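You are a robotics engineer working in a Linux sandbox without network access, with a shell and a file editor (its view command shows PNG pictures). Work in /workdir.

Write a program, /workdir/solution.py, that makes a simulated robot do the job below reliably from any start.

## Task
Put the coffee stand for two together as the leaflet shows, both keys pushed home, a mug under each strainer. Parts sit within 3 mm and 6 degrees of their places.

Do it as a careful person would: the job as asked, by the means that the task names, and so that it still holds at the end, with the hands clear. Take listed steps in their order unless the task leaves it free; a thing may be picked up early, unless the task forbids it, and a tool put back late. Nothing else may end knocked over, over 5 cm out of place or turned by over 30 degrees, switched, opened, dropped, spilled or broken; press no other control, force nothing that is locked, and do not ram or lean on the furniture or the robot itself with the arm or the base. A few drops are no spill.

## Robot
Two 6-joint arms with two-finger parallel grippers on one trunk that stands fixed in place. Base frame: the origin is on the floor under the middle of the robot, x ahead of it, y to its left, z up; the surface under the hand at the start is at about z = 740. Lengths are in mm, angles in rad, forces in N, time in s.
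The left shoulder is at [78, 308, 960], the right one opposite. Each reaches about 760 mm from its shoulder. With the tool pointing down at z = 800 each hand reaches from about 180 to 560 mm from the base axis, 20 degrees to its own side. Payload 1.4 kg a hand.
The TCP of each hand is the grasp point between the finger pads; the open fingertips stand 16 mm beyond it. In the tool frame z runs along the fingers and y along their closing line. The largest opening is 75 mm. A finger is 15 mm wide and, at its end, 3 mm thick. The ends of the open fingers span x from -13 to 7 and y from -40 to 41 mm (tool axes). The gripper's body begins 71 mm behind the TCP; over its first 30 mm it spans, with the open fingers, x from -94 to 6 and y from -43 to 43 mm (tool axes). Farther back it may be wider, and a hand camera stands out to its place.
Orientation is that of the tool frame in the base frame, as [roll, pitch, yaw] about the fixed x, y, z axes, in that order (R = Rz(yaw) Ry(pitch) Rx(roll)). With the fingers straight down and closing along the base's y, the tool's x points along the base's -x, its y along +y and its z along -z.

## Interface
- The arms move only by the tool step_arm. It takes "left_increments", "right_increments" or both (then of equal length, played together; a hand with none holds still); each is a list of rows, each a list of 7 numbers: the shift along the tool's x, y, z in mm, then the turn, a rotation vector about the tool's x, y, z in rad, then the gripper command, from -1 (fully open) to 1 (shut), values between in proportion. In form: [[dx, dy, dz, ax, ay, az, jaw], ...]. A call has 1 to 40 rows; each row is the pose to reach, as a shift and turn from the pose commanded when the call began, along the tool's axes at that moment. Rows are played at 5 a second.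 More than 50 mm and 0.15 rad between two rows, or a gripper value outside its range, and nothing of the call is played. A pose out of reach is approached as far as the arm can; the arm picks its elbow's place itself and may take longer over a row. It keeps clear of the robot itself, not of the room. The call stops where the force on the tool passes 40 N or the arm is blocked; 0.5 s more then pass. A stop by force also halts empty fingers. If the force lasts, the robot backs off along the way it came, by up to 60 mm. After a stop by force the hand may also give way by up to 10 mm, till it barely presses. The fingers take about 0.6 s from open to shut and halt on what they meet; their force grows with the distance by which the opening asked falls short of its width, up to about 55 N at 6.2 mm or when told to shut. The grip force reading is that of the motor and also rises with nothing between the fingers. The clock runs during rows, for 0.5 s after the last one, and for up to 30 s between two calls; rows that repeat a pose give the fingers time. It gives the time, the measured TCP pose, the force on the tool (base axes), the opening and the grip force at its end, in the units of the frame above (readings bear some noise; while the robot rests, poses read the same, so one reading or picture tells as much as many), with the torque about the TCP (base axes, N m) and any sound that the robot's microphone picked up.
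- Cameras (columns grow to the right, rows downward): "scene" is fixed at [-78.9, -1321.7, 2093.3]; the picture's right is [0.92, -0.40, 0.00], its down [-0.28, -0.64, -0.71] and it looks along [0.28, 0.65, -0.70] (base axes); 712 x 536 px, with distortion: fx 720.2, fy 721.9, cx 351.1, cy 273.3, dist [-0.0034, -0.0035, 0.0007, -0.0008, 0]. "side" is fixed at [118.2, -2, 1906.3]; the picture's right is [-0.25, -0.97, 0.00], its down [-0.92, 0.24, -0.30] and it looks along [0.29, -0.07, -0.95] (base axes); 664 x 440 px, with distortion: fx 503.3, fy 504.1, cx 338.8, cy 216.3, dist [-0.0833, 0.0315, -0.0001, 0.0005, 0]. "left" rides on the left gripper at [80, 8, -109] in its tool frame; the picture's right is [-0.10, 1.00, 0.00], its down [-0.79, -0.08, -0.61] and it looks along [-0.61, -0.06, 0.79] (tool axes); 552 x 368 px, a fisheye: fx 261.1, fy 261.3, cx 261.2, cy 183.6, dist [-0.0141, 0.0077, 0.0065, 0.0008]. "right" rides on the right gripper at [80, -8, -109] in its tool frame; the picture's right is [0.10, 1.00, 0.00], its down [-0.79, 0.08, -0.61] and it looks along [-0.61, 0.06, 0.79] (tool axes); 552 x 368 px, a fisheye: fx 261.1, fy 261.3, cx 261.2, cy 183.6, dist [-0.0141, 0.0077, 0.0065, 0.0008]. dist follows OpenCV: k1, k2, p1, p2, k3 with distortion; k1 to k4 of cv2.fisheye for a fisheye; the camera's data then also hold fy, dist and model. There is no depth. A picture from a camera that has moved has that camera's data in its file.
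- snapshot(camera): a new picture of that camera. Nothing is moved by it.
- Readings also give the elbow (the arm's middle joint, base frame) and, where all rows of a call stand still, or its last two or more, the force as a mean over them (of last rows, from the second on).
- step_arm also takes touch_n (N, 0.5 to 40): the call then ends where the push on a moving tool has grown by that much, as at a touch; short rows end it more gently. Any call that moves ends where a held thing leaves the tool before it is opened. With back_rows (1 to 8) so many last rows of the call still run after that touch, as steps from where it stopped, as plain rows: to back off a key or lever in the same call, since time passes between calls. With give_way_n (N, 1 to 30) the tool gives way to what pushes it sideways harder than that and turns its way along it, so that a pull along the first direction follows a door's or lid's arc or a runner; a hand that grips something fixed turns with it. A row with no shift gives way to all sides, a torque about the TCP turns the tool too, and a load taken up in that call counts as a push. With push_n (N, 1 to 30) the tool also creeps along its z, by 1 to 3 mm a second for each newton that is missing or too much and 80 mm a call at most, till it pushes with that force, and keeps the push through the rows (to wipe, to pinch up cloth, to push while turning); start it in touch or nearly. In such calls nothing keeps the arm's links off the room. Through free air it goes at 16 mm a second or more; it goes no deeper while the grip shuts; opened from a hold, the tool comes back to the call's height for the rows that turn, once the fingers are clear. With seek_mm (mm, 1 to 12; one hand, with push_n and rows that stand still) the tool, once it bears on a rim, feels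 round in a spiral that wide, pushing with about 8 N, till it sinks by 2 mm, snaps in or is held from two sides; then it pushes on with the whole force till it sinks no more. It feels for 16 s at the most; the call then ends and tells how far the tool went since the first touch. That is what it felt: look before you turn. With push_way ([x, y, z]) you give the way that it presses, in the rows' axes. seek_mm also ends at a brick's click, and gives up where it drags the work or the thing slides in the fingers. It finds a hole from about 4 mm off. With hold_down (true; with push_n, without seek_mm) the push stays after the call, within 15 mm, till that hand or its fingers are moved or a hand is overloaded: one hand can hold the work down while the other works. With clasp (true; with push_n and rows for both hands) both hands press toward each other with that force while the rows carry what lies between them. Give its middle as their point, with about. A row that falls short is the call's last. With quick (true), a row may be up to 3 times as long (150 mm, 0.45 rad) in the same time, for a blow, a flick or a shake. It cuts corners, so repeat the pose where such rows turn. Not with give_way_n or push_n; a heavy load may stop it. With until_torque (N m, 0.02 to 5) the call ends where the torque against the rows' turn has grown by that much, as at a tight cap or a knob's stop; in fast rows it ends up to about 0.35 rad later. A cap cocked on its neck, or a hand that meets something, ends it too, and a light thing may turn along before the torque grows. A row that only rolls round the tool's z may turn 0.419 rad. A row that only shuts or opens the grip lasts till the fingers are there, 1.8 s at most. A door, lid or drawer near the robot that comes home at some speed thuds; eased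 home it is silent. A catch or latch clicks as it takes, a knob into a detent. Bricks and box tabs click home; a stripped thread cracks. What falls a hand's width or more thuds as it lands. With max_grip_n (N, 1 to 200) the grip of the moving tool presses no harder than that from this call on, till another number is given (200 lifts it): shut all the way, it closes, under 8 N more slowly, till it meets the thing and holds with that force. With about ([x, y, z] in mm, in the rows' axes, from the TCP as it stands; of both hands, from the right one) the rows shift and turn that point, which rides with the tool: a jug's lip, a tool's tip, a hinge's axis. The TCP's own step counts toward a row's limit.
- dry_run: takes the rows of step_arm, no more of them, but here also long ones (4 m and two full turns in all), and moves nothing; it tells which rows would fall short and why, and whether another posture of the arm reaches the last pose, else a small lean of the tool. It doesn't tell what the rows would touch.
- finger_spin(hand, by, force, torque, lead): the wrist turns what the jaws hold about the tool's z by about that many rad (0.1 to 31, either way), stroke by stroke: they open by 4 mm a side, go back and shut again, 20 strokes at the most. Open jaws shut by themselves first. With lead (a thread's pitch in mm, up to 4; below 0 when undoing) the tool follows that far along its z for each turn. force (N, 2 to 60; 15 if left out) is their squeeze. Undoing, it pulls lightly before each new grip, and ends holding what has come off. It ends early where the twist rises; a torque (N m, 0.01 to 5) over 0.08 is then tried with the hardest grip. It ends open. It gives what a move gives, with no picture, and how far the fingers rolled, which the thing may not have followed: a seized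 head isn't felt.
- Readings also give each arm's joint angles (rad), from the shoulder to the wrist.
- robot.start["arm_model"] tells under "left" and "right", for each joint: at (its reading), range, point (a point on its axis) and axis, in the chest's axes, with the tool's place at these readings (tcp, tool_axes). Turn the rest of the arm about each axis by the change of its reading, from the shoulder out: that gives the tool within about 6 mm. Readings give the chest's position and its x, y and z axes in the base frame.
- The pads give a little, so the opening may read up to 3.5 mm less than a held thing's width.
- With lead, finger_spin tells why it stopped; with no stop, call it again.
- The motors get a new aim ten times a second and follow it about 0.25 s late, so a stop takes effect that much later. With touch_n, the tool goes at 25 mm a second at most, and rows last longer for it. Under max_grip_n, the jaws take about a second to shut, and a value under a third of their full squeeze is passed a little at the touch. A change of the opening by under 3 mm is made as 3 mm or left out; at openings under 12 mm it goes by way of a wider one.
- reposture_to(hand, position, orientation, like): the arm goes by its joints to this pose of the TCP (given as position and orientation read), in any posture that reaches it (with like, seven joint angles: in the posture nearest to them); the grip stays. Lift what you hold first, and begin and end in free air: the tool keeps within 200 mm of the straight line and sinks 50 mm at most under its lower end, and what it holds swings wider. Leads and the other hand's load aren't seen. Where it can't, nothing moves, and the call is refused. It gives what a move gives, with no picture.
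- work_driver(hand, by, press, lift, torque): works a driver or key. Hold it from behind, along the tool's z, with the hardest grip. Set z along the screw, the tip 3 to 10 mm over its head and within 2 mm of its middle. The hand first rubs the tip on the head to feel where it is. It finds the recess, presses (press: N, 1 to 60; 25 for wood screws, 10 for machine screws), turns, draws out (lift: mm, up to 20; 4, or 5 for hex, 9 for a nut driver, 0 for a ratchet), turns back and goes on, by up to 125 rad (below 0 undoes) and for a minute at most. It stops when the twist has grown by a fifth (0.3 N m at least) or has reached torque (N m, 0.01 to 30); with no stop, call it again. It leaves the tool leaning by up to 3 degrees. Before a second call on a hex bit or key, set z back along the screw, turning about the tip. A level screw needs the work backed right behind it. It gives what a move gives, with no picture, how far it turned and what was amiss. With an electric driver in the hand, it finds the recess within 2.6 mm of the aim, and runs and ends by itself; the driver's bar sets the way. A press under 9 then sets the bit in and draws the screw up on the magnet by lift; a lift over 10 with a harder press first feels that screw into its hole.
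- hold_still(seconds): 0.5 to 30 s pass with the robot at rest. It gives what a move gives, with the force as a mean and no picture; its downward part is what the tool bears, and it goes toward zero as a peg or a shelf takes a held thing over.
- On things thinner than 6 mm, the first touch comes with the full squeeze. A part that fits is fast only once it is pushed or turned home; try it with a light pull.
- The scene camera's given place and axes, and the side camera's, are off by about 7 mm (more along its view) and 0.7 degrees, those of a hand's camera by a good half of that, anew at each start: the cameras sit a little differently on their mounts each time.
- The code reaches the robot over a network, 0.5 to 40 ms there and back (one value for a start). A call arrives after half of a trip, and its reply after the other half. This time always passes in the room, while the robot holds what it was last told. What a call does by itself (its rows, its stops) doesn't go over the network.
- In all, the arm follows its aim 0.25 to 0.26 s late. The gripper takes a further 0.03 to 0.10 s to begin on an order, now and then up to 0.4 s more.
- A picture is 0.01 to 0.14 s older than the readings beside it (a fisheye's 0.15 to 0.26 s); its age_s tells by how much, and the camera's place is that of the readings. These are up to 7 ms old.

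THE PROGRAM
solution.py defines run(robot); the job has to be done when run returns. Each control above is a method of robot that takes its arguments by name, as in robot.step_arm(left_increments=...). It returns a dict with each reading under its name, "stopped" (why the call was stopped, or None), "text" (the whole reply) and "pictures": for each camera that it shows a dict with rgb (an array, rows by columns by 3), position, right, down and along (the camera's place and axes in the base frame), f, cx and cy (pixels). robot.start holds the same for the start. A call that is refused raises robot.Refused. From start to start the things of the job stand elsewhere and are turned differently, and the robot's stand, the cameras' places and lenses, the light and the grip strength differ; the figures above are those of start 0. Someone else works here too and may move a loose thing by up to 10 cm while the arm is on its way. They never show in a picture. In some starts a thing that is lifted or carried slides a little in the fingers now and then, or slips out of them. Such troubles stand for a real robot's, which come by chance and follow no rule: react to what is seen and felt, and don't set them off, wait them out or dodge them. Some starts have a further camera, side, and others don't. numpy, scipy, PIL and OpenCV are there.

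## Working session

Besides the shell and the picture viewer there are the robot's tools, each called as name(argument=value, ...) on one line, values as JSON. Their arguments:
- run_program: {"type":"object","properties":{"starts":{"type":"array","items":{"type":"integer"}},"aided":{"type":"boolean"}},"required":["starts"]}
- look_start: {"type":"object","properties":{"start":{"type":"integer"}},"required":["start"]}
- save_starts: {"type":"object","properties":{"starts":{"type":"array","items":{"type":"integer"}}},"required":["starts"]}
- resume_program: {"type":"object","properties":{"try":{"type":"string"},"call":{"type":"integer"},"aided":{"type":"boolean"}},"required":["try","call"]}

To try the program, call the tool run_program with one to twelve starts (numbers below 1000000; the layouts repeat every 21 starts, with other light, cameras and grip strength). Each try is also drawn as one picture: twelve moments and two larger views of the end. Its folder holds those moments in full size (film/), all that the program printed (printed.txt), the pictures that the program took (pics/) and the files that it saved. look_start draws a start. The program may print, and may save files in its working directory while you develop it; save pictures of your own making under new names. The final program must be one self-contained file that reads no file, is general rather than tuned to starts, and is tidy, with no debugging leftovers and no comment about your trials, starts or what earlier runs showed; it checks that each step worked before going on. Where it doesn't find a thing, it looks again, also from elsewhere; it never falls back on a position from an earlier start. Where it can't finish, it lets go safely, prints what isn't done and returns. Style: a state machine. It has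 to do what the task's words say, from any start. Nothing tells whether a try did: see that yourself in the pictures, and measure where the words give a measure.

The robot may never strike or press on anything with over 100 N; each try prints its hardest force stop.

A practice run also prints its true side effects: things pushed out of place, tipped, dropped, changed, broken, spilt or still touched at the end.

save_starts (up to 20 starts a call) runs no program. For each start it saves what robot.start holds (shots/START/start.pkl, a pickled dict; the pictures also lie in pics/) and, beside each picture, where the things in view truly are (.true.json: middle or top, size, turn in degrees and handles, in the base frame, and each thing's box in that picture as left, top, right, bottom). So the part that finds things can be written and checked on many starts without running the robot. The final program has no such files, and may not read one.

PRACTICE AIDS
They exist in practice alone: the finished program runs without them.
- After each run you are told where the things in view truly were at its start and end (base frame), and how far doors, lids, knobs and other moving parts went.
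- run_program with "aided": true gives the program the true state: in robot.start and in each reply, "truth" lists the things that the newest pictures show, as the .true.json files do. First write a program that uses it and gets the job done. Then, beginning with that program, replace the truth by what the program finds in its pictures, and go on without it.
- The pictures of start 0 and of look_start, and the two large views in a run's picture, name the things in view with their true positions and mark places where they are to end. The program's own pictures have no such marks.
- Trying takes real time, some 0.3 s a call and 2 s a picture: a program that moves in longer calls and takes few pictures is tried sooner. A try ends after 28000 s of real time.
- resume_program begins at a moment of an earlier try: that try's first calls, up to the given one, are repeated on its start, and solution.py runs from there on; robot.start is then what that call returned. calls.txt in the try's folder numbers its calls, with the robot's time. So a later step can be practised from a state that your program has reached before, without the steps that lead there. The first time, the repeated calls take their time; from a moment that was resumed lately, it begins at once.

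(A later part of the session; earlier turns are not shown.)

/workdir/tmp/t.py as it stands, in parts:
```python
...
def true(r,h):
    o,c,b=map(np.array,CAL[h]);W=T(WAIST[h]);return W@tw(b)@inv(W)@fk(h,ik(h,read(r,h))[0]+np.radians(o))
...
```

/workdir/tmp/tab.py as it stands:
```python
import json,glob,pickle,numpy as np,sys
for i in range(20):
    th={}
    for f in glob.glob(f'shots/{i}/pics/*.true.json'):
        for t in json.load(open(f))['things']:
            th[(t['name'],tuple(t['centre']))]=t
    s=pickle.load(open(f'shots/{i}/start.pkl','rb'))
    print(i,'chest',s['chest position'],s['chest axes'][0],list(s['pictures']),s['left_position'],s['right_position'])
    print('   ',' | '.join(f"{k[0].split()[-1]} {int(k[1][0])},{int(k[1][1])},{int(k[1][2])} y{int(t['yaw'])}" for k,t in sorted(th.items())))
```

View /workdir/start0/pics/000_scene.png

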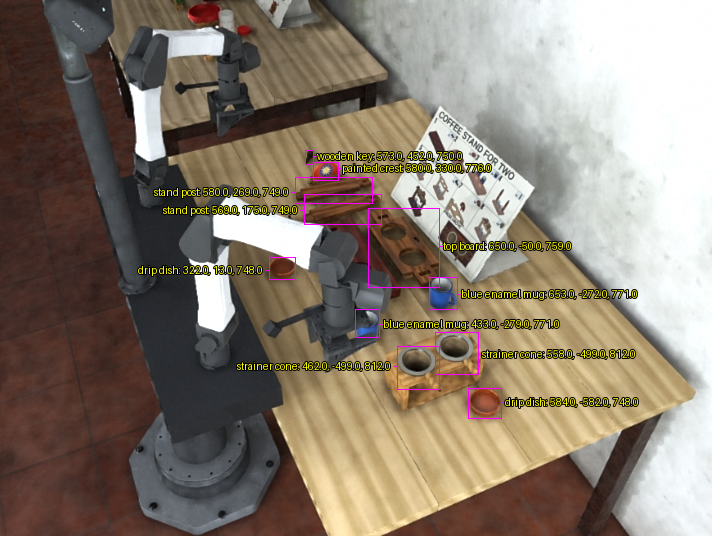

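```bash
cd /workdir && python3 tmp/tab.py; cat tmp/mont.py; cat dev/cal2.py dev/cal3.py; ls shots/0 shots/0/pics
```

```text
0 chest [-0.1, -0.1, 959.9] [1.0, -0.0004, 0.0] ['scene', 'right', 'left', 'side'] [287.4, 422.1, 966.3] [227.8, -496.8, 1011.5]
    mug 433,-279,771 y69 | mug 653,-272,771 y-68 | dish 322,13,748 y-67 | dish 584,-582,748 y156 | crest 580,330,776 y0 | post 569,175,749 y-179 | post 580,269,749 y175 | cone 462,-499,812 y0 | cone 558,-499,812 y0 | board 650,-50,759 y-90 | key 410,190,750 y72 | key 573,452,750 y-133
1 chest [0.1, -0.0, 959.9] [1.0, 0.0, 0.0] ['scene', 'right', 'left', 'side'] [260.2, 467.2, 995.5] [263.6, -459.9, 967.0]
    mug 516,-258,771 y4 | mug 644,-220,771 y-149 | dish 325,-220,748 y137 | dish 484,-170,748 y-81 | crest 530,430,776 y0 | post 519,263,749 y-179 | post 542,349,749 y-172 | cone 412,-399,812 y0 | cone 508,-399,812 y0 | board 623,55,759 y93 | key 283,318,750 y-36 | key 488,538,750 y64
2 chest [-0.0, 0.0, 960.1] [1.0, -0.0004, 0.0] ['scene', 'right', 'left', 'side'] [309.2, 126.3, 967.6] [303.7, -134.3, 968.0]
    mug 324,-392,771 y-151 | mug 333,-265,771 y-178 | dish 325,-103,748 y62 | dish 534,-300,748 y-22 | crest 580,380,776 y0 | base 495,0,756 y-90 | post 436,216,749 y-178 | post 613,305,749 y173 | cone 462,-449,812 y0 | cone 558,-449,812 y0 | board 650,0,759 y-90 | key 454,353,750 y-141 | key 562,443,750 y16
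3 chest [-0.1, 0.2, 959.9] [1.0, -0.0004, 0.0] ['scene', 'right', 'left', 'side'] [283.7, 428.3, 964.2] [233.3, -491.4, 965.6]
    mug 318,-225,771 y85 | mug 701,-319,771 y160 | dish 555,-390,748 y-44 | dish 701,-475,748 y-107 | crest 580,280,776 y0 | post 554,192,749 y-178 | post 557,112,749 y177 | cone 462,-549,812 y0 | cone 558,-549,812 y0 | board 650,-100,759 y-90 | key 385,314,750 y119 | key 559,373,750 y67
4 chest [0.0, 0.0, 960.1] [1.0, 0.0, 0.0] ['scene', 'right', 'left', 'side'] [313.1, 355.3, 965.1] [331.4, -420.8, 967.0]
    mug 276,-329,771 y-8 | mug 646,-517,771 y-130 | dish 194,-470,748 y10 | dish 447,-522,748 y-96 | crest 530,130,776 y0 | base 445,-250,756 y-90 | post 441,74,749 y177 | post 512,-49,749 y-180 | cone 412,-699,812 y0 | cone 508,-699,812 y0 | board 597,-250,759 y-90 | key 477,179,750 y179 | key 628,72,750 y-145
5 chest [0.1, 0.0, 960.1] [1.0, -0.0004, 0.0] ['scene', 'right', 'left', 'side'] [305.4, 384.2, 984.9] [309.8, -351.1, 967.5]
    mug 260,-245,771 y-40 | mug 686,-494,771 y77 | dish 261,-550,748 y18 | dish 348,-407,748 y-64 | crest 580,180,776 y0 | base 495,-200,756 y-90 | post 436,6,749 y-180 | post 491,107,749 y174 | cone 462,-649,812 y0 | cone 558,-649,812 y0 | board 665,-218,759 y83 | key 412,218,750 y-22 | key 501,237,750 y-130
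6 chest [-0.0, -0.1, 960.1] [1.0, 0.0002, 0.0] ['scene', 'right', 'left', 'side'] [186.2, 629.4, 968.2] [270.1, 29.7, 967.2]
    mug 495,169,771 y39 | mug 722,394,771 y91 | dish 303,286,748 y50 | dish 596,325,748 y-85 | crest 177,785,776 y45 | base 385,456,756 y-45 | post 184,697,749 y-140 | post 295,674,749 y-138 | cone 680,115,812 y45 | cone 747,183,812 y45 | board 495,566,759 y-45 | key 102,855,750 y10 | key 210,383,750 y158
7 chest [-0.1, 0.1, 960.1] [1.0, 0.0, 0.0] ['scene', 'right', 'left', 'side'] [248.6, 479.4, 966.9] [273.9, -447.1, 965.2]
    mug 574,-170,771 y-88 | mug 686,-210,771 y-47 | dish 292,-233,748 y159 | dish 297,18,748 y-111 | crest 530,480,776 y0 | post 440,406,749 y177 | post 509,314,749 y-174 | cone 412,-349,812 y0 | cone 508,-349,812 y0 | board 600,100,759 y-90 | key 330,279,750 y91 | key 426,576,750 y-141
8 chest [-0.1, -0.0, 960.0] [1.0, -0.0004, 0.0] ['scene', 'right', 'left', 'side'] [270.0, -44.9, 968.6] [322.2, -362.2, 1000.8]
    mug 275,-290,771 y-5 | mug 314,-556,771 y-49 | dish 271,-410,748 y-4 | dish 605,-554,748 y92 | crest 530,130,776 y0 | base 445,-250,756 y-90 | post 447,-25,749 y-180 | post 463,50,749 y177 | cone 412,-699,812 y0 | cone 508,-699,812 y0 | board 600,-250,759 y-90 | key 293,59,750 y-128 | key 332,180,750 y109
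9 chest [-0.1, 0.0, 960.0] [1.0, -0.0004, 0.0] ['scene', 'right', 'left', 'side'] [299.5, 147.6, 967.9] [267.9, -456.4, 966.1]
    mug 544,-229,771 y-83 | mug 662,-270,771 y51 | dish 228,-172,748 y-104 | dish 296,34,748 y-34 | crest 530,430,776 y0 | base 445,50,756 y-90 | post 437,268,749 y179 | post 469,360,749 y-179 | cone 412,-399,812 y0 | cone 508,-399,812 y0 | board 616,58,759 y78 | key 296,336,750 y120 | key 390,437,750 y83
10 chest [0.1, -0.0, 960.1] [1.0, -0.0004, 0.0] ['scene', 'right', 'left', 'side'] [293.4, 415.0, 965.7] [300.2, -257.4, 1008.8]
    mug 256,-382,771 y-157 | mug 430,-314,771 y156 | dish 613,-288,748 y-31 | dish 706,-454,748 y-64 | crest 580,330,776 y0 | base 495,-50,756 y-90 | post 468,169,749 y-175 | post 574,264,749 y174 | cone 462,-499,812 y0 | cone 558,-499,812 y0 | board 650,-50,759 y-90 | key 355,262,750 y172 | key 444,372,750 y65
11 chest [0.1, 0.0, 959.9] [1.0, 0.0, 0.0] ['scene', 'right', 'left', 'side'] [268.0, -50.9, 968.9] [159.2, -544.2, 967.1]
    mug 202,-487,771 y-161 | mug 336,-661,771 y52 | dish 202,-174,748 y-32 | dish 343,-150,748 y43 | crest 750,-71,776 y-45 | base 421,-279,756 y-135 | post 553,-103,749 y138 | post 652,-69,749 y127 | cone 80,-573,812 y-45 | cone 148,-641,812 y-45 | board 512,-420,759 y-139 | key 492,124,750 y-50 | key 760,-332,750 y-50
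12 chest [0.2, -0.1, 959.9] [1.0, -0.0004, 0.0] ['scene', 'right', 'left', 'side'] [311.4, 118.2, 967.8] [345.1, -190.2, 967.0]
    mug 588,-260,771 y97 | mug 720,-273,771 y-55 | dish 289,-165,748 y-32 | dish 437,-261,748 y-174 | crest 530,380,776 y0 | base 445,0,756 y-90 | post 500,224,749 y-179 | post 504,316,749 y180 | cone 412,-449,812 y0 | cone 508,-449,812 y0 | board 600,0,759 y-90 | key 279,328,750 y-104 | key 649,254,750 y96
13 chest [0.0, 0.0, 960.0] [1.0, -0.0004, 0.0] ['scene', 'right', 'left', 'side'] [268.0, 48.7, 1002.7] [331.2, -213.6, 967.4]
    mug 313,-264,771 y-97 | mug 424,-327,771 y-159 | dish 283,-405,748 y64 | dish 676,-344,748 y145 | crest 530,280,776 y0 | base 445,-100,756 y-90 | post 514,203,749 y169 | post 520,103,749 y177 | cone 412,-549,812 y0 | cone 508,-549,812 y0 | board 642,-103,759 y-90 | key 349,289,750 y-76 | key 513,350,750 y-6
14 chest [0.1, -0.0, 960.1] [1.0, -0.0004, 0.0] ['scene', 'right', 'left', 'side'] [276.9, 439.9, 965.3] [333.8, -211.6, 967.1]
    mug 358,-283,771 y87 | mug 652,-342,771 y-44 | dish 244,-129,748 y-85 | dish 556,-230,748 y-173 | crest 530,380,776 y0 | base 445,0,756 y-90 | post 469,288,749 y178 | post 525,208,749 y179 | cone 412,-449,812 y0 | cone 508,-449,812 y0 | board 600,0,759 y-90 | key 256,301,750 y24 | key 659,315,750 y-179
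15 chest [0.0, 0.0, 959.9] [1.0, -0.0004, 0.0] ['scene', 'right', 'left', 'side'] [313.7, 112.3, 967.7] [341.4, -199.8, 967.3]
    mug 332,-219,771 y-46 | mug 451,-246,771 y92 | dish 282,-399,748 y3 | dish 566,-274,748 y174 | crest 580,380,776 y0 | base 495,0,756 y-90 | post 580,207,749 y-177 | post 589,299,749 y-175 | cone 462,-449,812 y0 | cone 558,-449,812 y0 | board 650,0,759 y-90 | key 211,175,750 y-159 | key 325,353,750 y71
16 chest [-0.0, 0.0, 960.1] [1.0, -0.0004, 0.0] ['scene', 'right', 'left', 'side'] [295.5, 403.1, 965.3] [304.3, -250.4, 967.6]
    mug 294,-248,771 y-163 | mug 416,-327,771 y169 | dish 300,-378,748 y-12 | dish 517,-321,748 y-90 | crest 530,280,776 y0 | base 445,-100,756 y-90 | post 501,123,749 y179 | post 520,207,749 y180 | cone 412,-549,812 y0 | cone 508,-549,812 y0 | board 614,-320,754 y88 | key 253,-23,750 y32 | key 665,144,750 y-11
17 chest [0.3, 0.0, 960.0] [1.0, 0.0, 0.0] ['scene', 'right', 'left', 'side'] [267.3, -52.2, 968.8] [157.8, -539.7, 990.2]
    mug 236,-263,771 y146 | mug 358,-534,771 y165 | dish 428,-815,748 y35 | dish 532,-552,748 y26 | crest 530,130,776 y0 | base 445,-250,756 y-90 | post 470,51,749 y175 | post 498,-34,749 y178 | cone 412,-699,812 y0 | cone 508,-699,812 y0 | board 591,-246,759 y-90 | key 328,-104,750 y-171 | key 649,114,750 y10
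18 chest [-0.1, -0.0, 960.2] [1.0, -0.0004, 0.0] ['scene', 'right', 'left', 'side'] [314.5, 108.2, 967.9] [256.8, -471.2, 967.4]
    mug 371,-305,771 y-9 | mug 650,-287,771 y-55 | dish 313,-103,748 y84 | dish 522,-229,748 y24 | crest 580,380,776 y0 | base 495,0,756 y-90 | post 550,204,749 y180 | post 550,308,749 y-173 | cone 462,-449,812 y0 | cone 558,-449,812 y0 | board 653,3,759 y-90 | key 327,148,750 y-128 | key 358,451,750 y-158
19 chest [0.0, 0.0, 959.8] [1.0, -0.0004, 0.0] ['scene', 'right', 'left', 'side'] [310.3, 124.5, 967.6] [256.6, -468.8, 965.3]
    mug 358,-231,771 y-131 | mug 484,-223,771 y17 | dish 653,-430,748 y-137 | dish 678,-230,748 y119 | crest 530,380,776 y0 | base 445,0,756 y-90 | post 508,206,749 y-178 | post 555,323,749 y-178 | cone 412,-449,812 y0 | cone 508,-449,812 y0 | board 600,0,759 y-90 | key 317,249,750 y17 | key 355,392,750 y163
import cv2,sys,numpy as np
# usage: mont.py out cols scale files...
out,cols,sc=sys.argv[1],int(sys.argv[2]),float(sys.argv[3]); ims=[]
for f in sys.argv[4:]:
    im=cv2.imread(f); im=cv2.resize(im,None,fx=sc,fy=sc,interpolation=cv2.INTER_CUBIC if sc>1 else cv2.INTER_AREA)
    if ims and im.shape!=ims[0].shape: im=cv2.resize(im,ims[0].shape[1::-1])
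    cv2.putText(im,f.split('/')[-1][:-4],(5,18),0,.6,(0,255,255),1); ims.append(im)
while len(ims)%cols: ims.append(ims[0]*0)
cv2.imwrite(out,np.vstack([np.hstack(ims[i:i+cols]) for i in range(0,len(ims),cols)]))
from edge0 import *
import scipy.sparse as sp
log=pickle.load(open('../runs/005_start12/log.pkl','rb'));masks,Ts=pickle.load(open('../tmp/cal1.pkl','rb'))
D=dict(DIM);D.update(s_z0=81,s_z1=84,s_hr=6,s_h1=86,m_r0=27)
tr=truth(12);names=[k for k,M in tr];poses=[M for k,M in tr];P0=[M.copy() for M in poses]
cams=[Cam(l[3]) for l in log]
for c,t in zip(cams,Ts): c.T=t
MD={k:Model(v) for k,v in shapes(D).items()}
for i in (23,15,39,40):
    best=None
    for rep in range(4):
        cams[i].T=cams[i].T@twist(np.random.randn(6)*[2,2,2,.01,.01,.01]);q=fitcam(cams[i],[(MD[k],M) for k,M in zip(names,poses)],masks[log[i][1]],6,.025)
        if best is None or q[0]>best[0]: best=(q[0],cams[i].T.copy())
    cams[i].T=best[1];print(i,best[0])
def lin(rgb):
    f=cv2.GaussianBlur(rgb.astype(np.float32),(0,0),.6);f=np.sqrt(f+10)/5
    return np.dstack([f.mean(2),1.6*(f[...,0]-f[...,1]),1.1*(f[...,1]-f[...,2])])
Fs=[lin(c.rgb) for c in cams];keys=list(D);nd=len(keys);no=len(poses);N=nd+6*no+6*len(cams);D0=dict(D)
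for it,sig in enumerate((3,3,2,2,2,1.5,1.5,1.2,1,1,1,1)):
    S=shapes(D);MD={k:Model(v) for k,v in S.items()};dP={k:np.zeros((len(m.P),3,nd)) for k,m in MD.items()}
    for j,key in enumerate(keys):
        S2=shapes({**D,key:D[key]+.01})
        for k,m in MD.items(): dP[k][:,:,j]=(m.pts(verts(S2[k]))-m.P)/.01
    objs=[(MD[k],M) for k,M in zip(names,poses)];H=np.zeros((N,N));g=np.zeros(N);res=[]
    for ci,c in enumerate(cams):
        s=samples(c,objs,masks[log[ci][1]],2.5);off,w=find(Fs[ci],s[:,5:7],s[:,7:9],2*sig+2,sig);Jp,Jc=camjac(c,s[:,2:5]);n=s[:,7:9]
        a=np.einsum('ni,nij->nj',n,Jp)@c.T[:3,:3].T;J=np.zeros((len(s),N));J[:,nd+6*no+6*ci:][:,:6]=np.einsum('ni,nij->nj',n,Jc)
        for o,(k,M) in enumerate(zip(names,poses)):
            i=s[:,0]==o;J[i,nd+6*o:nd+6*o+6]=np.c_[a[i],np.cross(s[i,2:5]-M[:3,3],a[i])];J[i,:nd]=np.einsum('ni,nij->nj',a[i]@M[:3,:3],dP[k][s[i,1].astype(int)])
        dist=np.linalg.norm(s[:,2:5]-c.T[:3,3],axis=1);w=w/(1+(dist/300)**2)
        H+=J.T@(J*w[:,None]);g+=J.T@(w*off);res.append(np.c_[off,w,s[:,9],dist])
    pr=np.r_[np.full(nd,1/9),np.tile([3,3,30,1e6,1e6,1e4],no),np.tile([.01]*3+[100]*3,len(cams))];x=np.r_[[D[k]-D0[k] for k in keys],np.concatenate([np.r_[M[:3,3]-M0[:3,3],vr(M[:3,:3]@M0[:3,:3].T)] for M,M0 in zip(poses,P0)]),np.zeros(6*len(cams))]
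    d=np.linalg.solve(H+np.diag(pr),g-pr*x)
    for j,k in enumerate(keys): D[k]+=d[j]
    for o in range(no): e=d[nd+6*o:][:6];poses[o]=T(poses[o][:3,3]+e[:3],rv(e[3:])@poses[o][:3,:3])
    for ci,c in enumerate(cams): c.T=c.T@twist(d[nd+6*no+6*ci:][:6])
    r=V(res);print(it,np.sqrt(np.average(r[:,0]**2,weights=r[:,1])),'sil bias',np.average(r[:,0],weights=r[:,1]*r[:,2]))
sd=np.sqrt(np.diag(np.linalg.inv(H+np.diag(pr))))
print(' '.join(f'{k}={D[k]:.1f}({sd[j]:.1f})' for j,k in enumerate(keys)))
for k,M,M0 in zip(names,poses,P0): print(k,(M[:3,3]-M0[:3,3]).round(1),np.degrees(vr(M[:3,:3]@M0[:3,:3].T)).round(1))
pickle.dump((D,names,poses,[c.T for c in cams]),open('../tmp/cal2.pkl','wb'))
for i,(n,h,r,p,cmd) in enumerate(log):
    Pr=read(r,h);C=inv(Pr)@Cam(p).T;Pt=cams[i].T@inv(C);q=ik(h,Pr)[0];q2=ik(h,Pt)[0];qc=ik(h,cmd)[0]
    print(i,h[0],q.round(2),np.degrees(q2-q).round(1),(Pt[:3,3]-Pr[:3,3]).round(1))
from edge0 import *
from scipy.optimize import least_squares
log=pickle.load(open('../runs/005_start12/log.pkl','rb'));D,names,poses,Ts=pickle.load(open('../tmp/cal2.pkl','rb'))
def torques(h,q):
    M,S,E,F,W,A,B=fk(h,q,True);G=M[:3,3]+M[:3,:3]@[-40,0,-110];g=np.array([0,0,-9.81e-3])
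    ms=[(1.3,(S+E)/2),(1.,(E+F)/2),(.45,F),(.4,W),(.7,G)]
    ax=[A[:,2],A[:,1],A[:,1],A[:,1],B[:,2],M[:3,2]];o=[S,S,E,F,W,W];st=[0,0,1,2,4,4]
    return np.array([sum(np.cross(p-o[j],m*g)@ax[j] for m,p in ms[st[j]:]) for j in range(6)])
for h in('left','right'):
    idx=[i for i,l in enumerate(log) if l[1]==h and i not in(39,40,15)]
    Pr=[read(log[i][2],h) for i in idx];C=inv(Pr[0])@Cam(log[idx[0]][3]).T;Q=np.array([ik(h,p)[0] for p in Pr]);TQ=np.array([torques(h,q) for q in Q])
    QC=np.array([ik(h,log[i][4])[0] for i in idx]);prev=np.array([ik(h,log[i-1][4])[0] if log[i-1][1]==h else Q[0] for i in idx])
    for use in (['off','cam'],['off','cam','base'],['off','cam','scale'],['off','cam','grav'],['off','cam','sign'],['off','cam','dir'],['off','cam','grav','sign'],['off','cam','base','grav'],['off','cam','base','grav','sign'],['off','cam','base','grav','sign','scale'],['off','cam','base','grav','sign','scale','dir']):
        def f(x,show=False):
            p={k:x[6*j:6*j+6] for j,k in enumerate(use)};z=np.zeros(6);g=lambda k:p.get(k,z)
            q=Q+np.radians(g('off')+g('scale')*(Q-Q.mean(0))+g('grav')*TQ+g('sign')*np.tanh(TQ/.03)+g('dir')*np.sign(QC-prev))
            tw=lambda d:T(d[:3],rv(np.radians(d[3:])));W=T(WAIST[h])
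            P=W@tw(g('base'))@inv(W)@fk(h,q)@C@tw(g('cam'))
            r=np.array([np.r_[Ts[i][:3,3]-p_[:3,3],np.degrees(vr(Ts[i][:3,:3]@p_[:3,:3].T))] for i,p_ in zip(idx,P)])
            if show: return r,p
            return np.r_[(r*[1,1,1,4,4,4]).ravel(),x*.1]
        s=least_squares(f,np.zeros(6*len(use)),loss='soft_l1');r,p=f(s.x,True)
        print(h,use,np.sqrt((r**2).mean(0)).round(2))
        if len(use) in(2,7) or use[-1]=='base': print('    ',{k:v.round(1).tolist() for k,v in p.items()})
shots/0:
pics
start.pkl

shots/0/pics:
000_left.json
000_left.png
000_left.true.json
000_right.json
000_right.png
000_right.true.json
000_scene.json
000_scene.png
000_scene.true.json
000_side.json
000_side.png
000_side.true.json
```

```bash
cd /workdir && ls runs/005_start12/pics | head -120 | tr '\n' ' '; F=$(ls runs/005_start12/pics/*.png | sed -n '5,52p' | awk 'NR%3==1'); python3 tmp/mont.py tmp/a.png 4 0.9 $F; cat shots/0/pics/000_scene.true.json | head -c 1500
```

```text
000_left.json 000_left.png 000_right.json 000_right.png 000_scene.json 000_scene.png 000_side.json 000_side.png 005_left.json 005_left.png 008_left.json 008_left.png 012_left.json 012_left.png 014_left.json 014_left.png 017_left.json 017_left.png 020_left.json 020_left.png 024_left.json 024_left.png 028_left.json 028_left.png 032_left.json 032_left.png 036_left.json 036_left.png 040_left.json 040_left.png 044_left.json 044_left.png 048_left.json 048_left.png 052_left.json 052_left.png 056_left.json 056_left.png 060_left.json 060_left.png 064_left.json 064_left.png 067_left.json 067_left.png 071_left.json 071_left.png 074_left.json 074_left.png 076_left.json 076_left.png 079_left.json 079_left.png 082_left.json 082_left.png 085_left.json 085_left.png 089_left.json 089_left.png 092_left.json 092_left.png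 095_left.json 095_left.png 098_right.json 098_right.png 102_right.json 102_right.png 106_right.json 106_right.png 108_right.json 108_right.png 110_right.json 110_right.png 114_right.json 114_right.png 118_right.json 118_right.png 121_right.json 121_right.png 125_right.json 125_right.png 127_right.json 127_right.png 130_right.json 130_right.png 133_right.json 133_right.png 136_right.json 136_right.png 139_right.json 139_right.png 142_right.json 142_right.png 144_right.json 144_right.png 147_right.json 147_right.png 150_right.json 150_right.png 152_right.json 152_right.png 155_right.json 155_right.png 157_right.json 157_right.png 160_right.json 160_right.png {"time_s": 0.0, "things": [{"name": "stand post", "centre": [569.0, 175.0, 749.0], "size": [18.0, 50.0, 234.0], "yaw": -179.0, "tilt": 90, "foot_top_z": [740.0, 758.0], "box": [304, 194, 381, 224]}, {"name": "wooden key", "centre": [573.0, 452.0, 750.0], "size": [48.0, 18.0, 20.0], "yaw": -133.0, "tilt": 0, "foot_top_z": [740.0, 760.0], "box": [305, 150, 313, 164]}, {"name": "drip dish", "centre": [584.0, -582.0, 748.0], "size": [70.0, 70.0, 16.0], "yaw": 156.0, "tilt": 0, "foot_top_z": [740.0, 756.0], "box": [468, 388, 501, 418]}, {"name": "blue enamel mug", "centre": [433.0, -279.0, 771.0], "size": [78.0, 56.0, 62.0], "yaw": 69.0, "tilt": 0, "foot_top_z": [740.0, 802.0], "box": [355, 309, 379, 337]}, {"name": "strainer cone", "centre": [462.0, -499.0, 812.0], "size": [84.0, 128.0, 90.0], "yaw": 0.0, "tilt": 0, "foot_top_z": [767.0, 857.0], "box": [397, 346, 439, 389]}, {"name": "stand post", "centre": [580.0, 269.0, 749.0], "size": [18.0, 50.0, 234.0], "yaw": 175.0, "tilt": 90, "foot_top_z": [740.0, 758.0], "box": [295, 177, 372, 203]}, {"name": "wooden key", "centre": [410.0, 190.0, 750.0], "size": [48.0, 18.0, 20.0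], "yaw": 72.0, "tilt": 0, "foot_top_z": [740.0, 760.0]}, {"name": "drip dish", "centre": [322.0, 13.0, 748.0], "size": [70.0, 70.0, 16.0], "yaw": -67.0, "tilt": 0, "foot_top_z": [740.0, 756.0], "box": [269, 257, 295, 279]}, {"name": "blue enamel mug", "centre": [653.0, -272.0, 771.0], "size": [78.0, 56.0, 62.0], "yaw": -68.0, "tilt": 0, "foot_top_z": [740.0, 80
```

View /workdir/tmp/a.png

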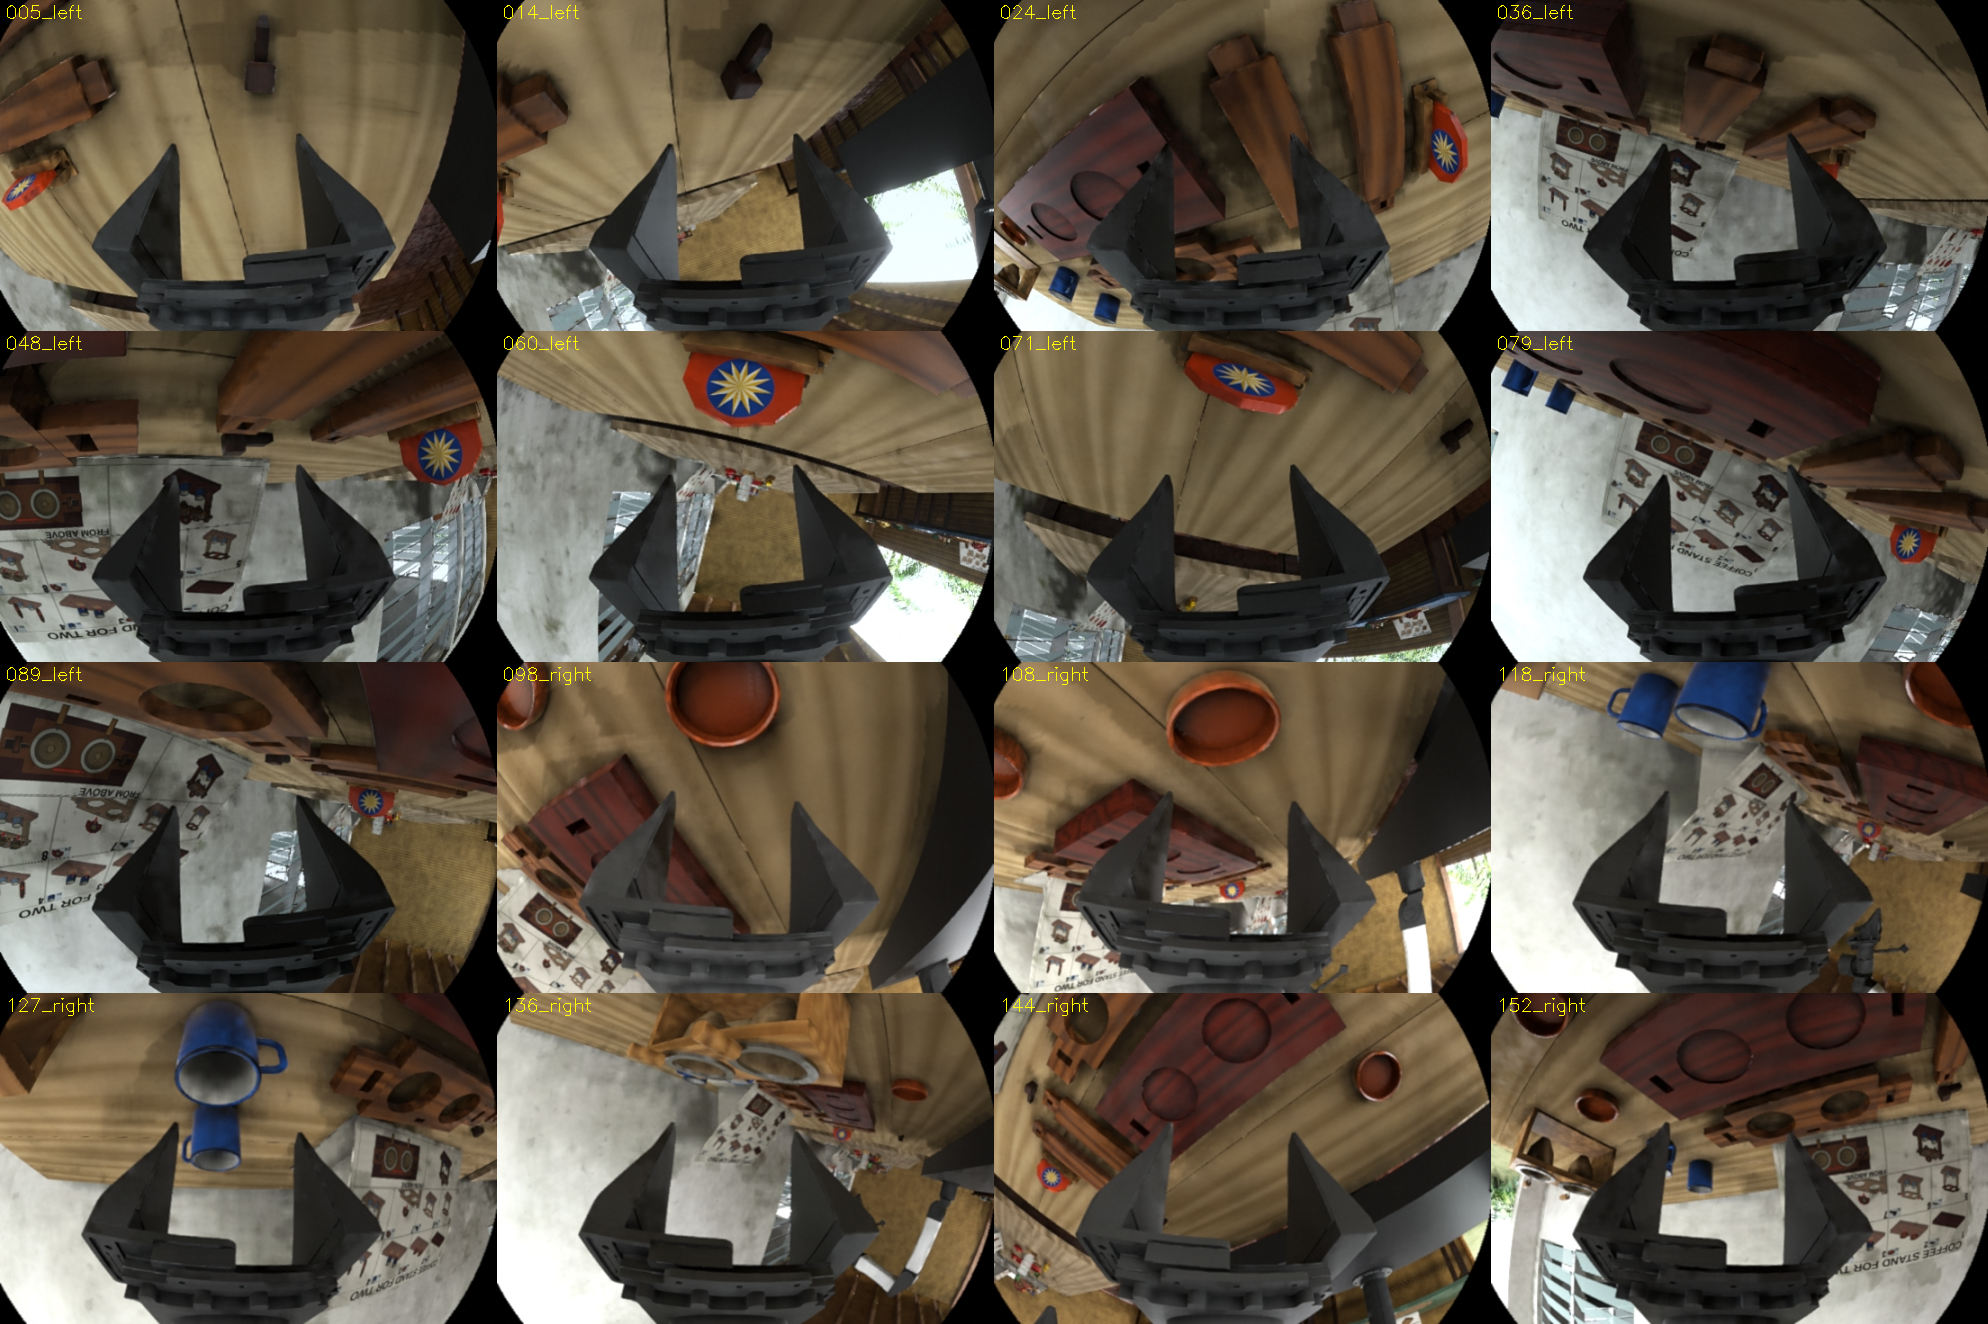

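```bash
cd /workdir && cat dev/e4.py | head -50; ls runs/007_start12/pics/*.png | tr '\n' ' '; python3 tmp/mont.py tmp/a.png 4 0.9 $(ls runs/007_start12/pics/*.png | tail -n +5 | head -16); python3 - <<'E'
import json,glob
for i in range(20):
    o=set()
    for f in glob.glob(f'/workdir/shots/{i}/pics/*.true.json'):
        for t in json.load(open(f))['things']:
            if t['name'] in('leaflet','stand base'): o.add((t['name'],tuple(t['centre']),tuple(t['size']),t['yaw'],t['tilt'],tuple(t['foot_top_z'])))
    print(i,sorted(o))
E
```

```text
HOME={'left':tool([400,400,1020],0,30),'right':tool([400,-400,1020],0,30)}
def run(robot):
    L=Arm(robot,'left');R=Arm(robot,'right');log=[];rng=np.random.default_rng(1)
    jgo(R,HOME['right']);jgo(L,HOME['left'])
    dq=lambda A:np.degrees(ik(A.h,A.pose())[0]-ik(A.h,A.cmd)[0])
    def qgo(A,q,hold=1,**kw): return jgo(A,fk(A.h,q),hold,**kw)
    jgo(L,tool([430,150,900],-10,30));q0=ik('left',L.cmd)[0]
    for k in range(5): r=L.go(L.cmd,hold=k);print('zero',k,L.err(),r['clock'])
    for k in range(10): r=L.go(T([0,.4,0])@L.cmd,hold=2);print('y+.4',L.err(),dq(L))
    for k in range(4):
        G=tool(np.array([430,150,900])+rng.normal(size=3)*25,-10,30);jgo(L,G)
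        for j in range(6):
            P=L.pose();e=np.r_[P[:3,3]-G[:3,3],np.degrees(vr(P[:3,:3]@G[:3,:3].T))];print('servo',k,j,e)
            L.go(L.cmd@inv(P)@G,hold=1)
    q0=ik('left',L.cmd)[0]
    for amp in (.7,.5,.7,.5):
        qgo(L,q0+.02*rng.normal(size=6));qgo(L,q0);print('before',L.err());W=[fk('left',q0+np.radians(amp*a)*np.array([1,1,-1,1,1,1])) for a in (-1,-1,.75,.75,-.55,-.55,.38,.38,-.22,-.22,.1,0)];D=[inv(L.cmd)@w for w in W]
        L.last=robot.step_arm(left_increments=[[*map(float,np.r_[x[:3,3],vr(x[:3,:3])]),-1.] for x in D]);L.cmd=W[-1];print('dither',amp,L.err(),dq(L))
    # stiffness: press closed fingertips on the table
    L.jaw=1;jgo(L,tool([300,150,790],-20,30),4);print(L.last['left_finger_gap'],L.last['left_gripper_force'])
    for z in (765,755,750,745,740,735,730,725,720,730,740,750,790):
        r=jgo(L,tool([300,150,z],-20,30),3);print('press',z,L.err(),dq(L),r['left_contact_force'],r['left_moment'],r['stopped']);log.append(('press',r,L.cmd))
    r=L.go(tool([300,150,730],-20,30),step=5,touch_n=5);print(r['text']);L.cmd=L.pose()
    r=L.go(L.cmd,hold=3);print('after',L.err(),r['left_contact_force'])
    r=L.go(T([0,0,50])@L.cmd,hold=2);print('up',L.err(),r['left_contact_force'])
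    # own fingers
    jgo(L,tool([480,250,1020],0,60))
    for j in (-1,-.5,0,.5,.8,1):
        L.jaw=j;r=L.go(L.cmd,hold=5);print('jaw',j,r['left_finger_gap'],r['left_gripper_force']);log.append(('own',r,robot.snapshot(camera='left')['pictures']['left']))
    L.jaw=-1
    # the left hand as the right camera sees it
    jgo(L,tool([400,60,900],-30,0));jgo(R,tool([330,-110,960],60,65))
    for roll in (-80,-20,50):
        r=jgo(L,tool([400,60,880],-30,0,roll));log.append(('other',r,robot.snapshot(camera='right')['pictures']['right']))
    r=jgo(L,tool([400,40,900],-100,60));log.append(('other',r,robot.snapshot(camera='right')['pictures']['right']))
    jgo(R,HOME['right']);jgo(L,HOME['left'])
    pickle.dump(log,open('log.pkl','wb'))
runs/007_start12/pics/000_left.png runs/007_start12/pics/000_right.png runs/007_start12/pics/000_scene.png runs/007_start12/pics/000_side.png runs/007_start12/pics/094_left.png runs/007_start12/pics/096_left.png runs/007_start12/pics/099_left.png runs/007_start12/pics/101_left.png runs/007_start12/pics/103_left.png runs/007_start12/pics/106_left.png runs/007_start12/pics/111_right.png runs/007_start12/pics/114_right.png runs/007_start12/pics/116_right.png runs/007_start12/pics/118_right.png 0 []
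1 []
2 [('stand base', (495.0, 0.0, 756.0), (310.0, 140.0, 33.0), -90.0, 0, (740.0, 773.0))]
3 []
4 [('stand base', (445.0, -250.0, 756.0), (310.0, 140.0, 33.0), -90.0, 0, (740.0, 773.0))]
5 [('stand base', (495.0, -200.0, 756.0), (310.0, 140.0, 33.0), -90.0, 0, (740.0, 773.0))]
6 [('stand base', (385.0, 456.0, 756.0), (310.0, 140.0, 33.0), -45.0, 0, (740.0, 773.0))]
7 []
8 [('stand base', (445.0, -250.0, 756.0), (310.0, 140.0, 33.0), -90.0, 0, (740.0, 773.0))]
9 [('stand base', (445.0, 50.0, 756.0), (310.0, 140.0, 33.0), -90.0, 0, (740.0, 773.0))]
10 [('stand base', (495.0, -50.0, 756.0), (310.0, 140.0, 33.0), -90.0, 0, (740.0, 773.0))]
11 [('stand base', (421.0, -279.0, 756.0), (310.0, 140.0, 33.0), -135.0, 0, (740.0, 773.0))]
12 [('stand base', (445.0, 0.0, 756.0), (310.0, 140.0, 33.0), -90.0, 0, (740.0, 773.0))]
13 [('stand base', (445.0, -100.0, 756.0), (310.0, 140.0, 33.0), -90.0, 0, (740.0, 773.0))]
14 [('stand base', (445.0, 0.0, 756.0), (310.0, 140.0, 33.0), -90.0, 0, (740.0, 773.0))]
15 [('stand base', (495.0, 0.0, 756.0), (310.0, 140.0, 33.0), -90.0, 0, (740.0, 773.0))]
16 [('stand base', (445.0, -100.0, 756.0), (310.0, 140.0, 33.0), -90.0, 0, (740.0, 773.0))]
17 [('stand base', (445.0, -250.0, 756.0), (310.0, 140.0, 33.0), -90.0, 0, (740.0, 773.0))]
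18 [('stand base', (495.0, 0.0, 756.0), (310.0, 140.0, 33.0), -90.0, 0, (740.0, 773.0))]
19 [('stand base', (445.0, 0.0, 756.0), (310.0, 140.0, 33.0), -90.0, 0, (740.0, 773.0))]
```

View /workdir/tmp/a.png

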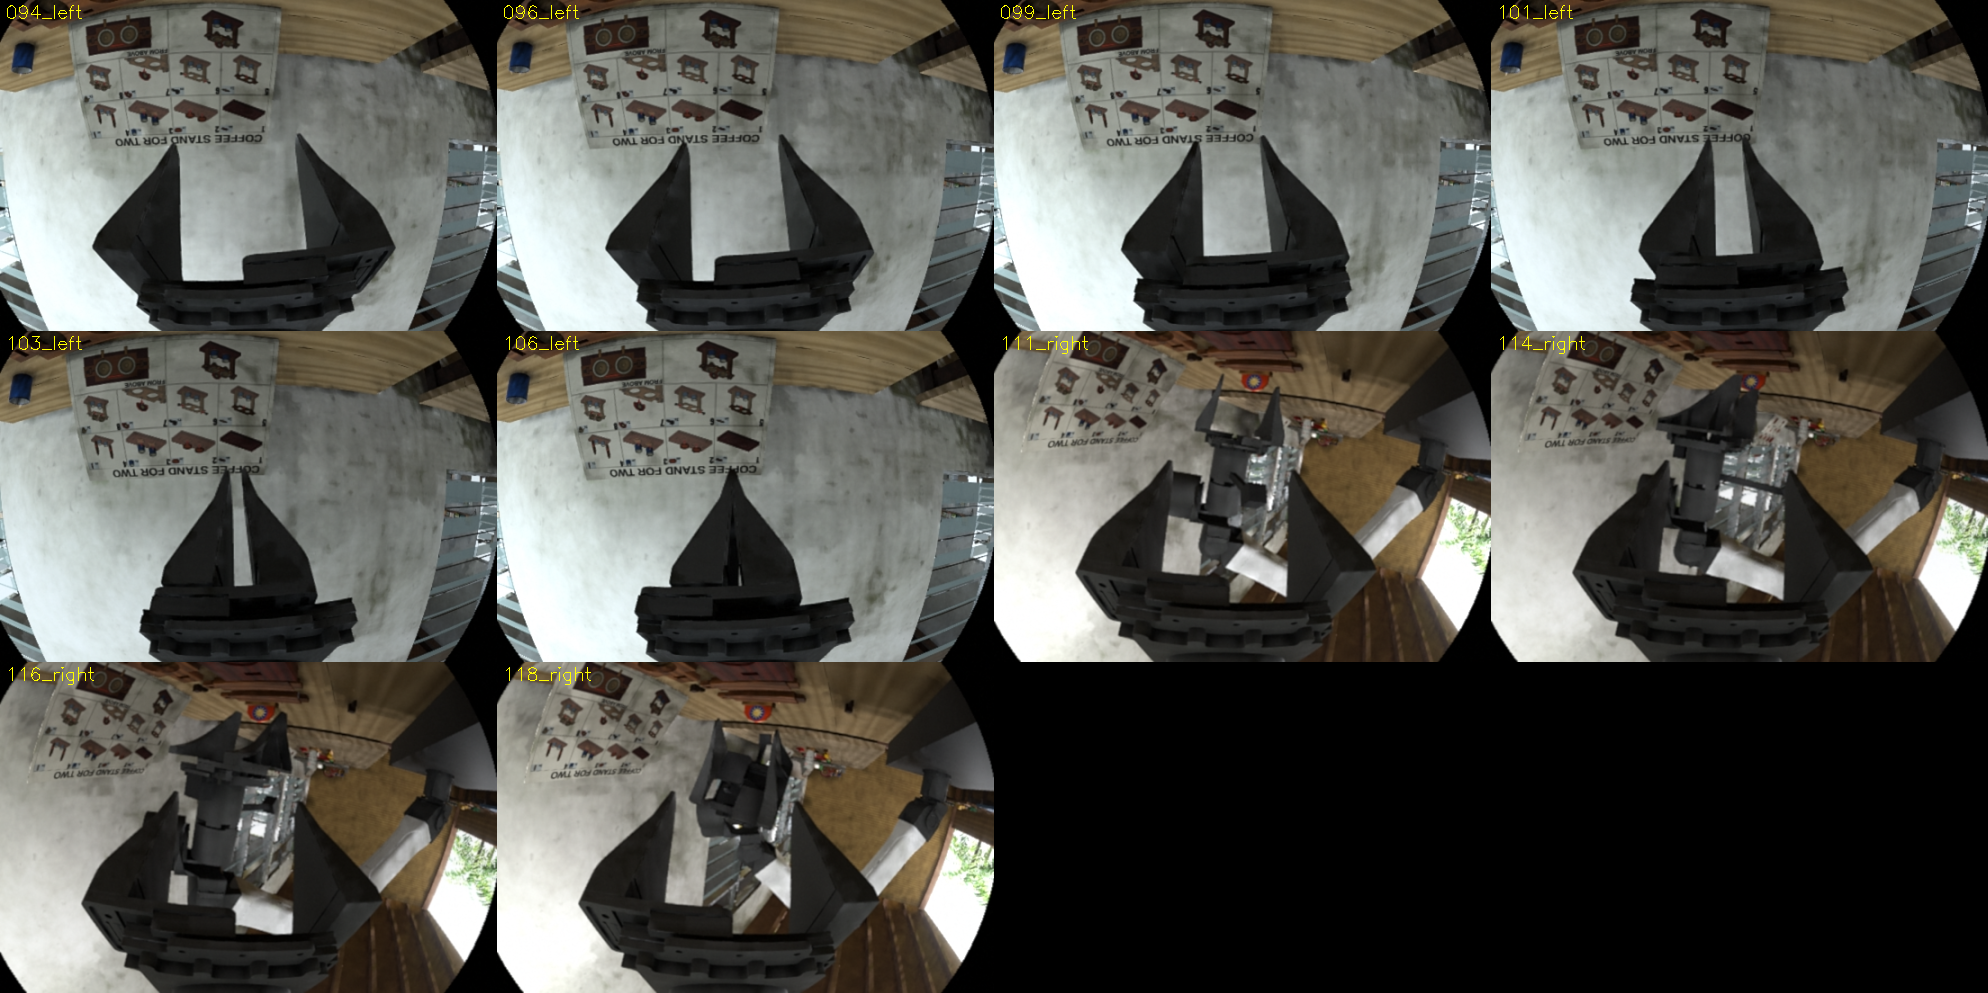

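```bash
cd /workdir && python3 tmp/mont.py tmp/a.png 4 0.72 $(for i in $(seq 0 19); do echo shots/$i/pics/000_side.png; done); python3 tmp/mont.py tmp/b.png 5 0.56 $(for i in $(seq 0 19); do echo shots/$i/pics/000_scene.png; done)
```

```text
(no output)
```

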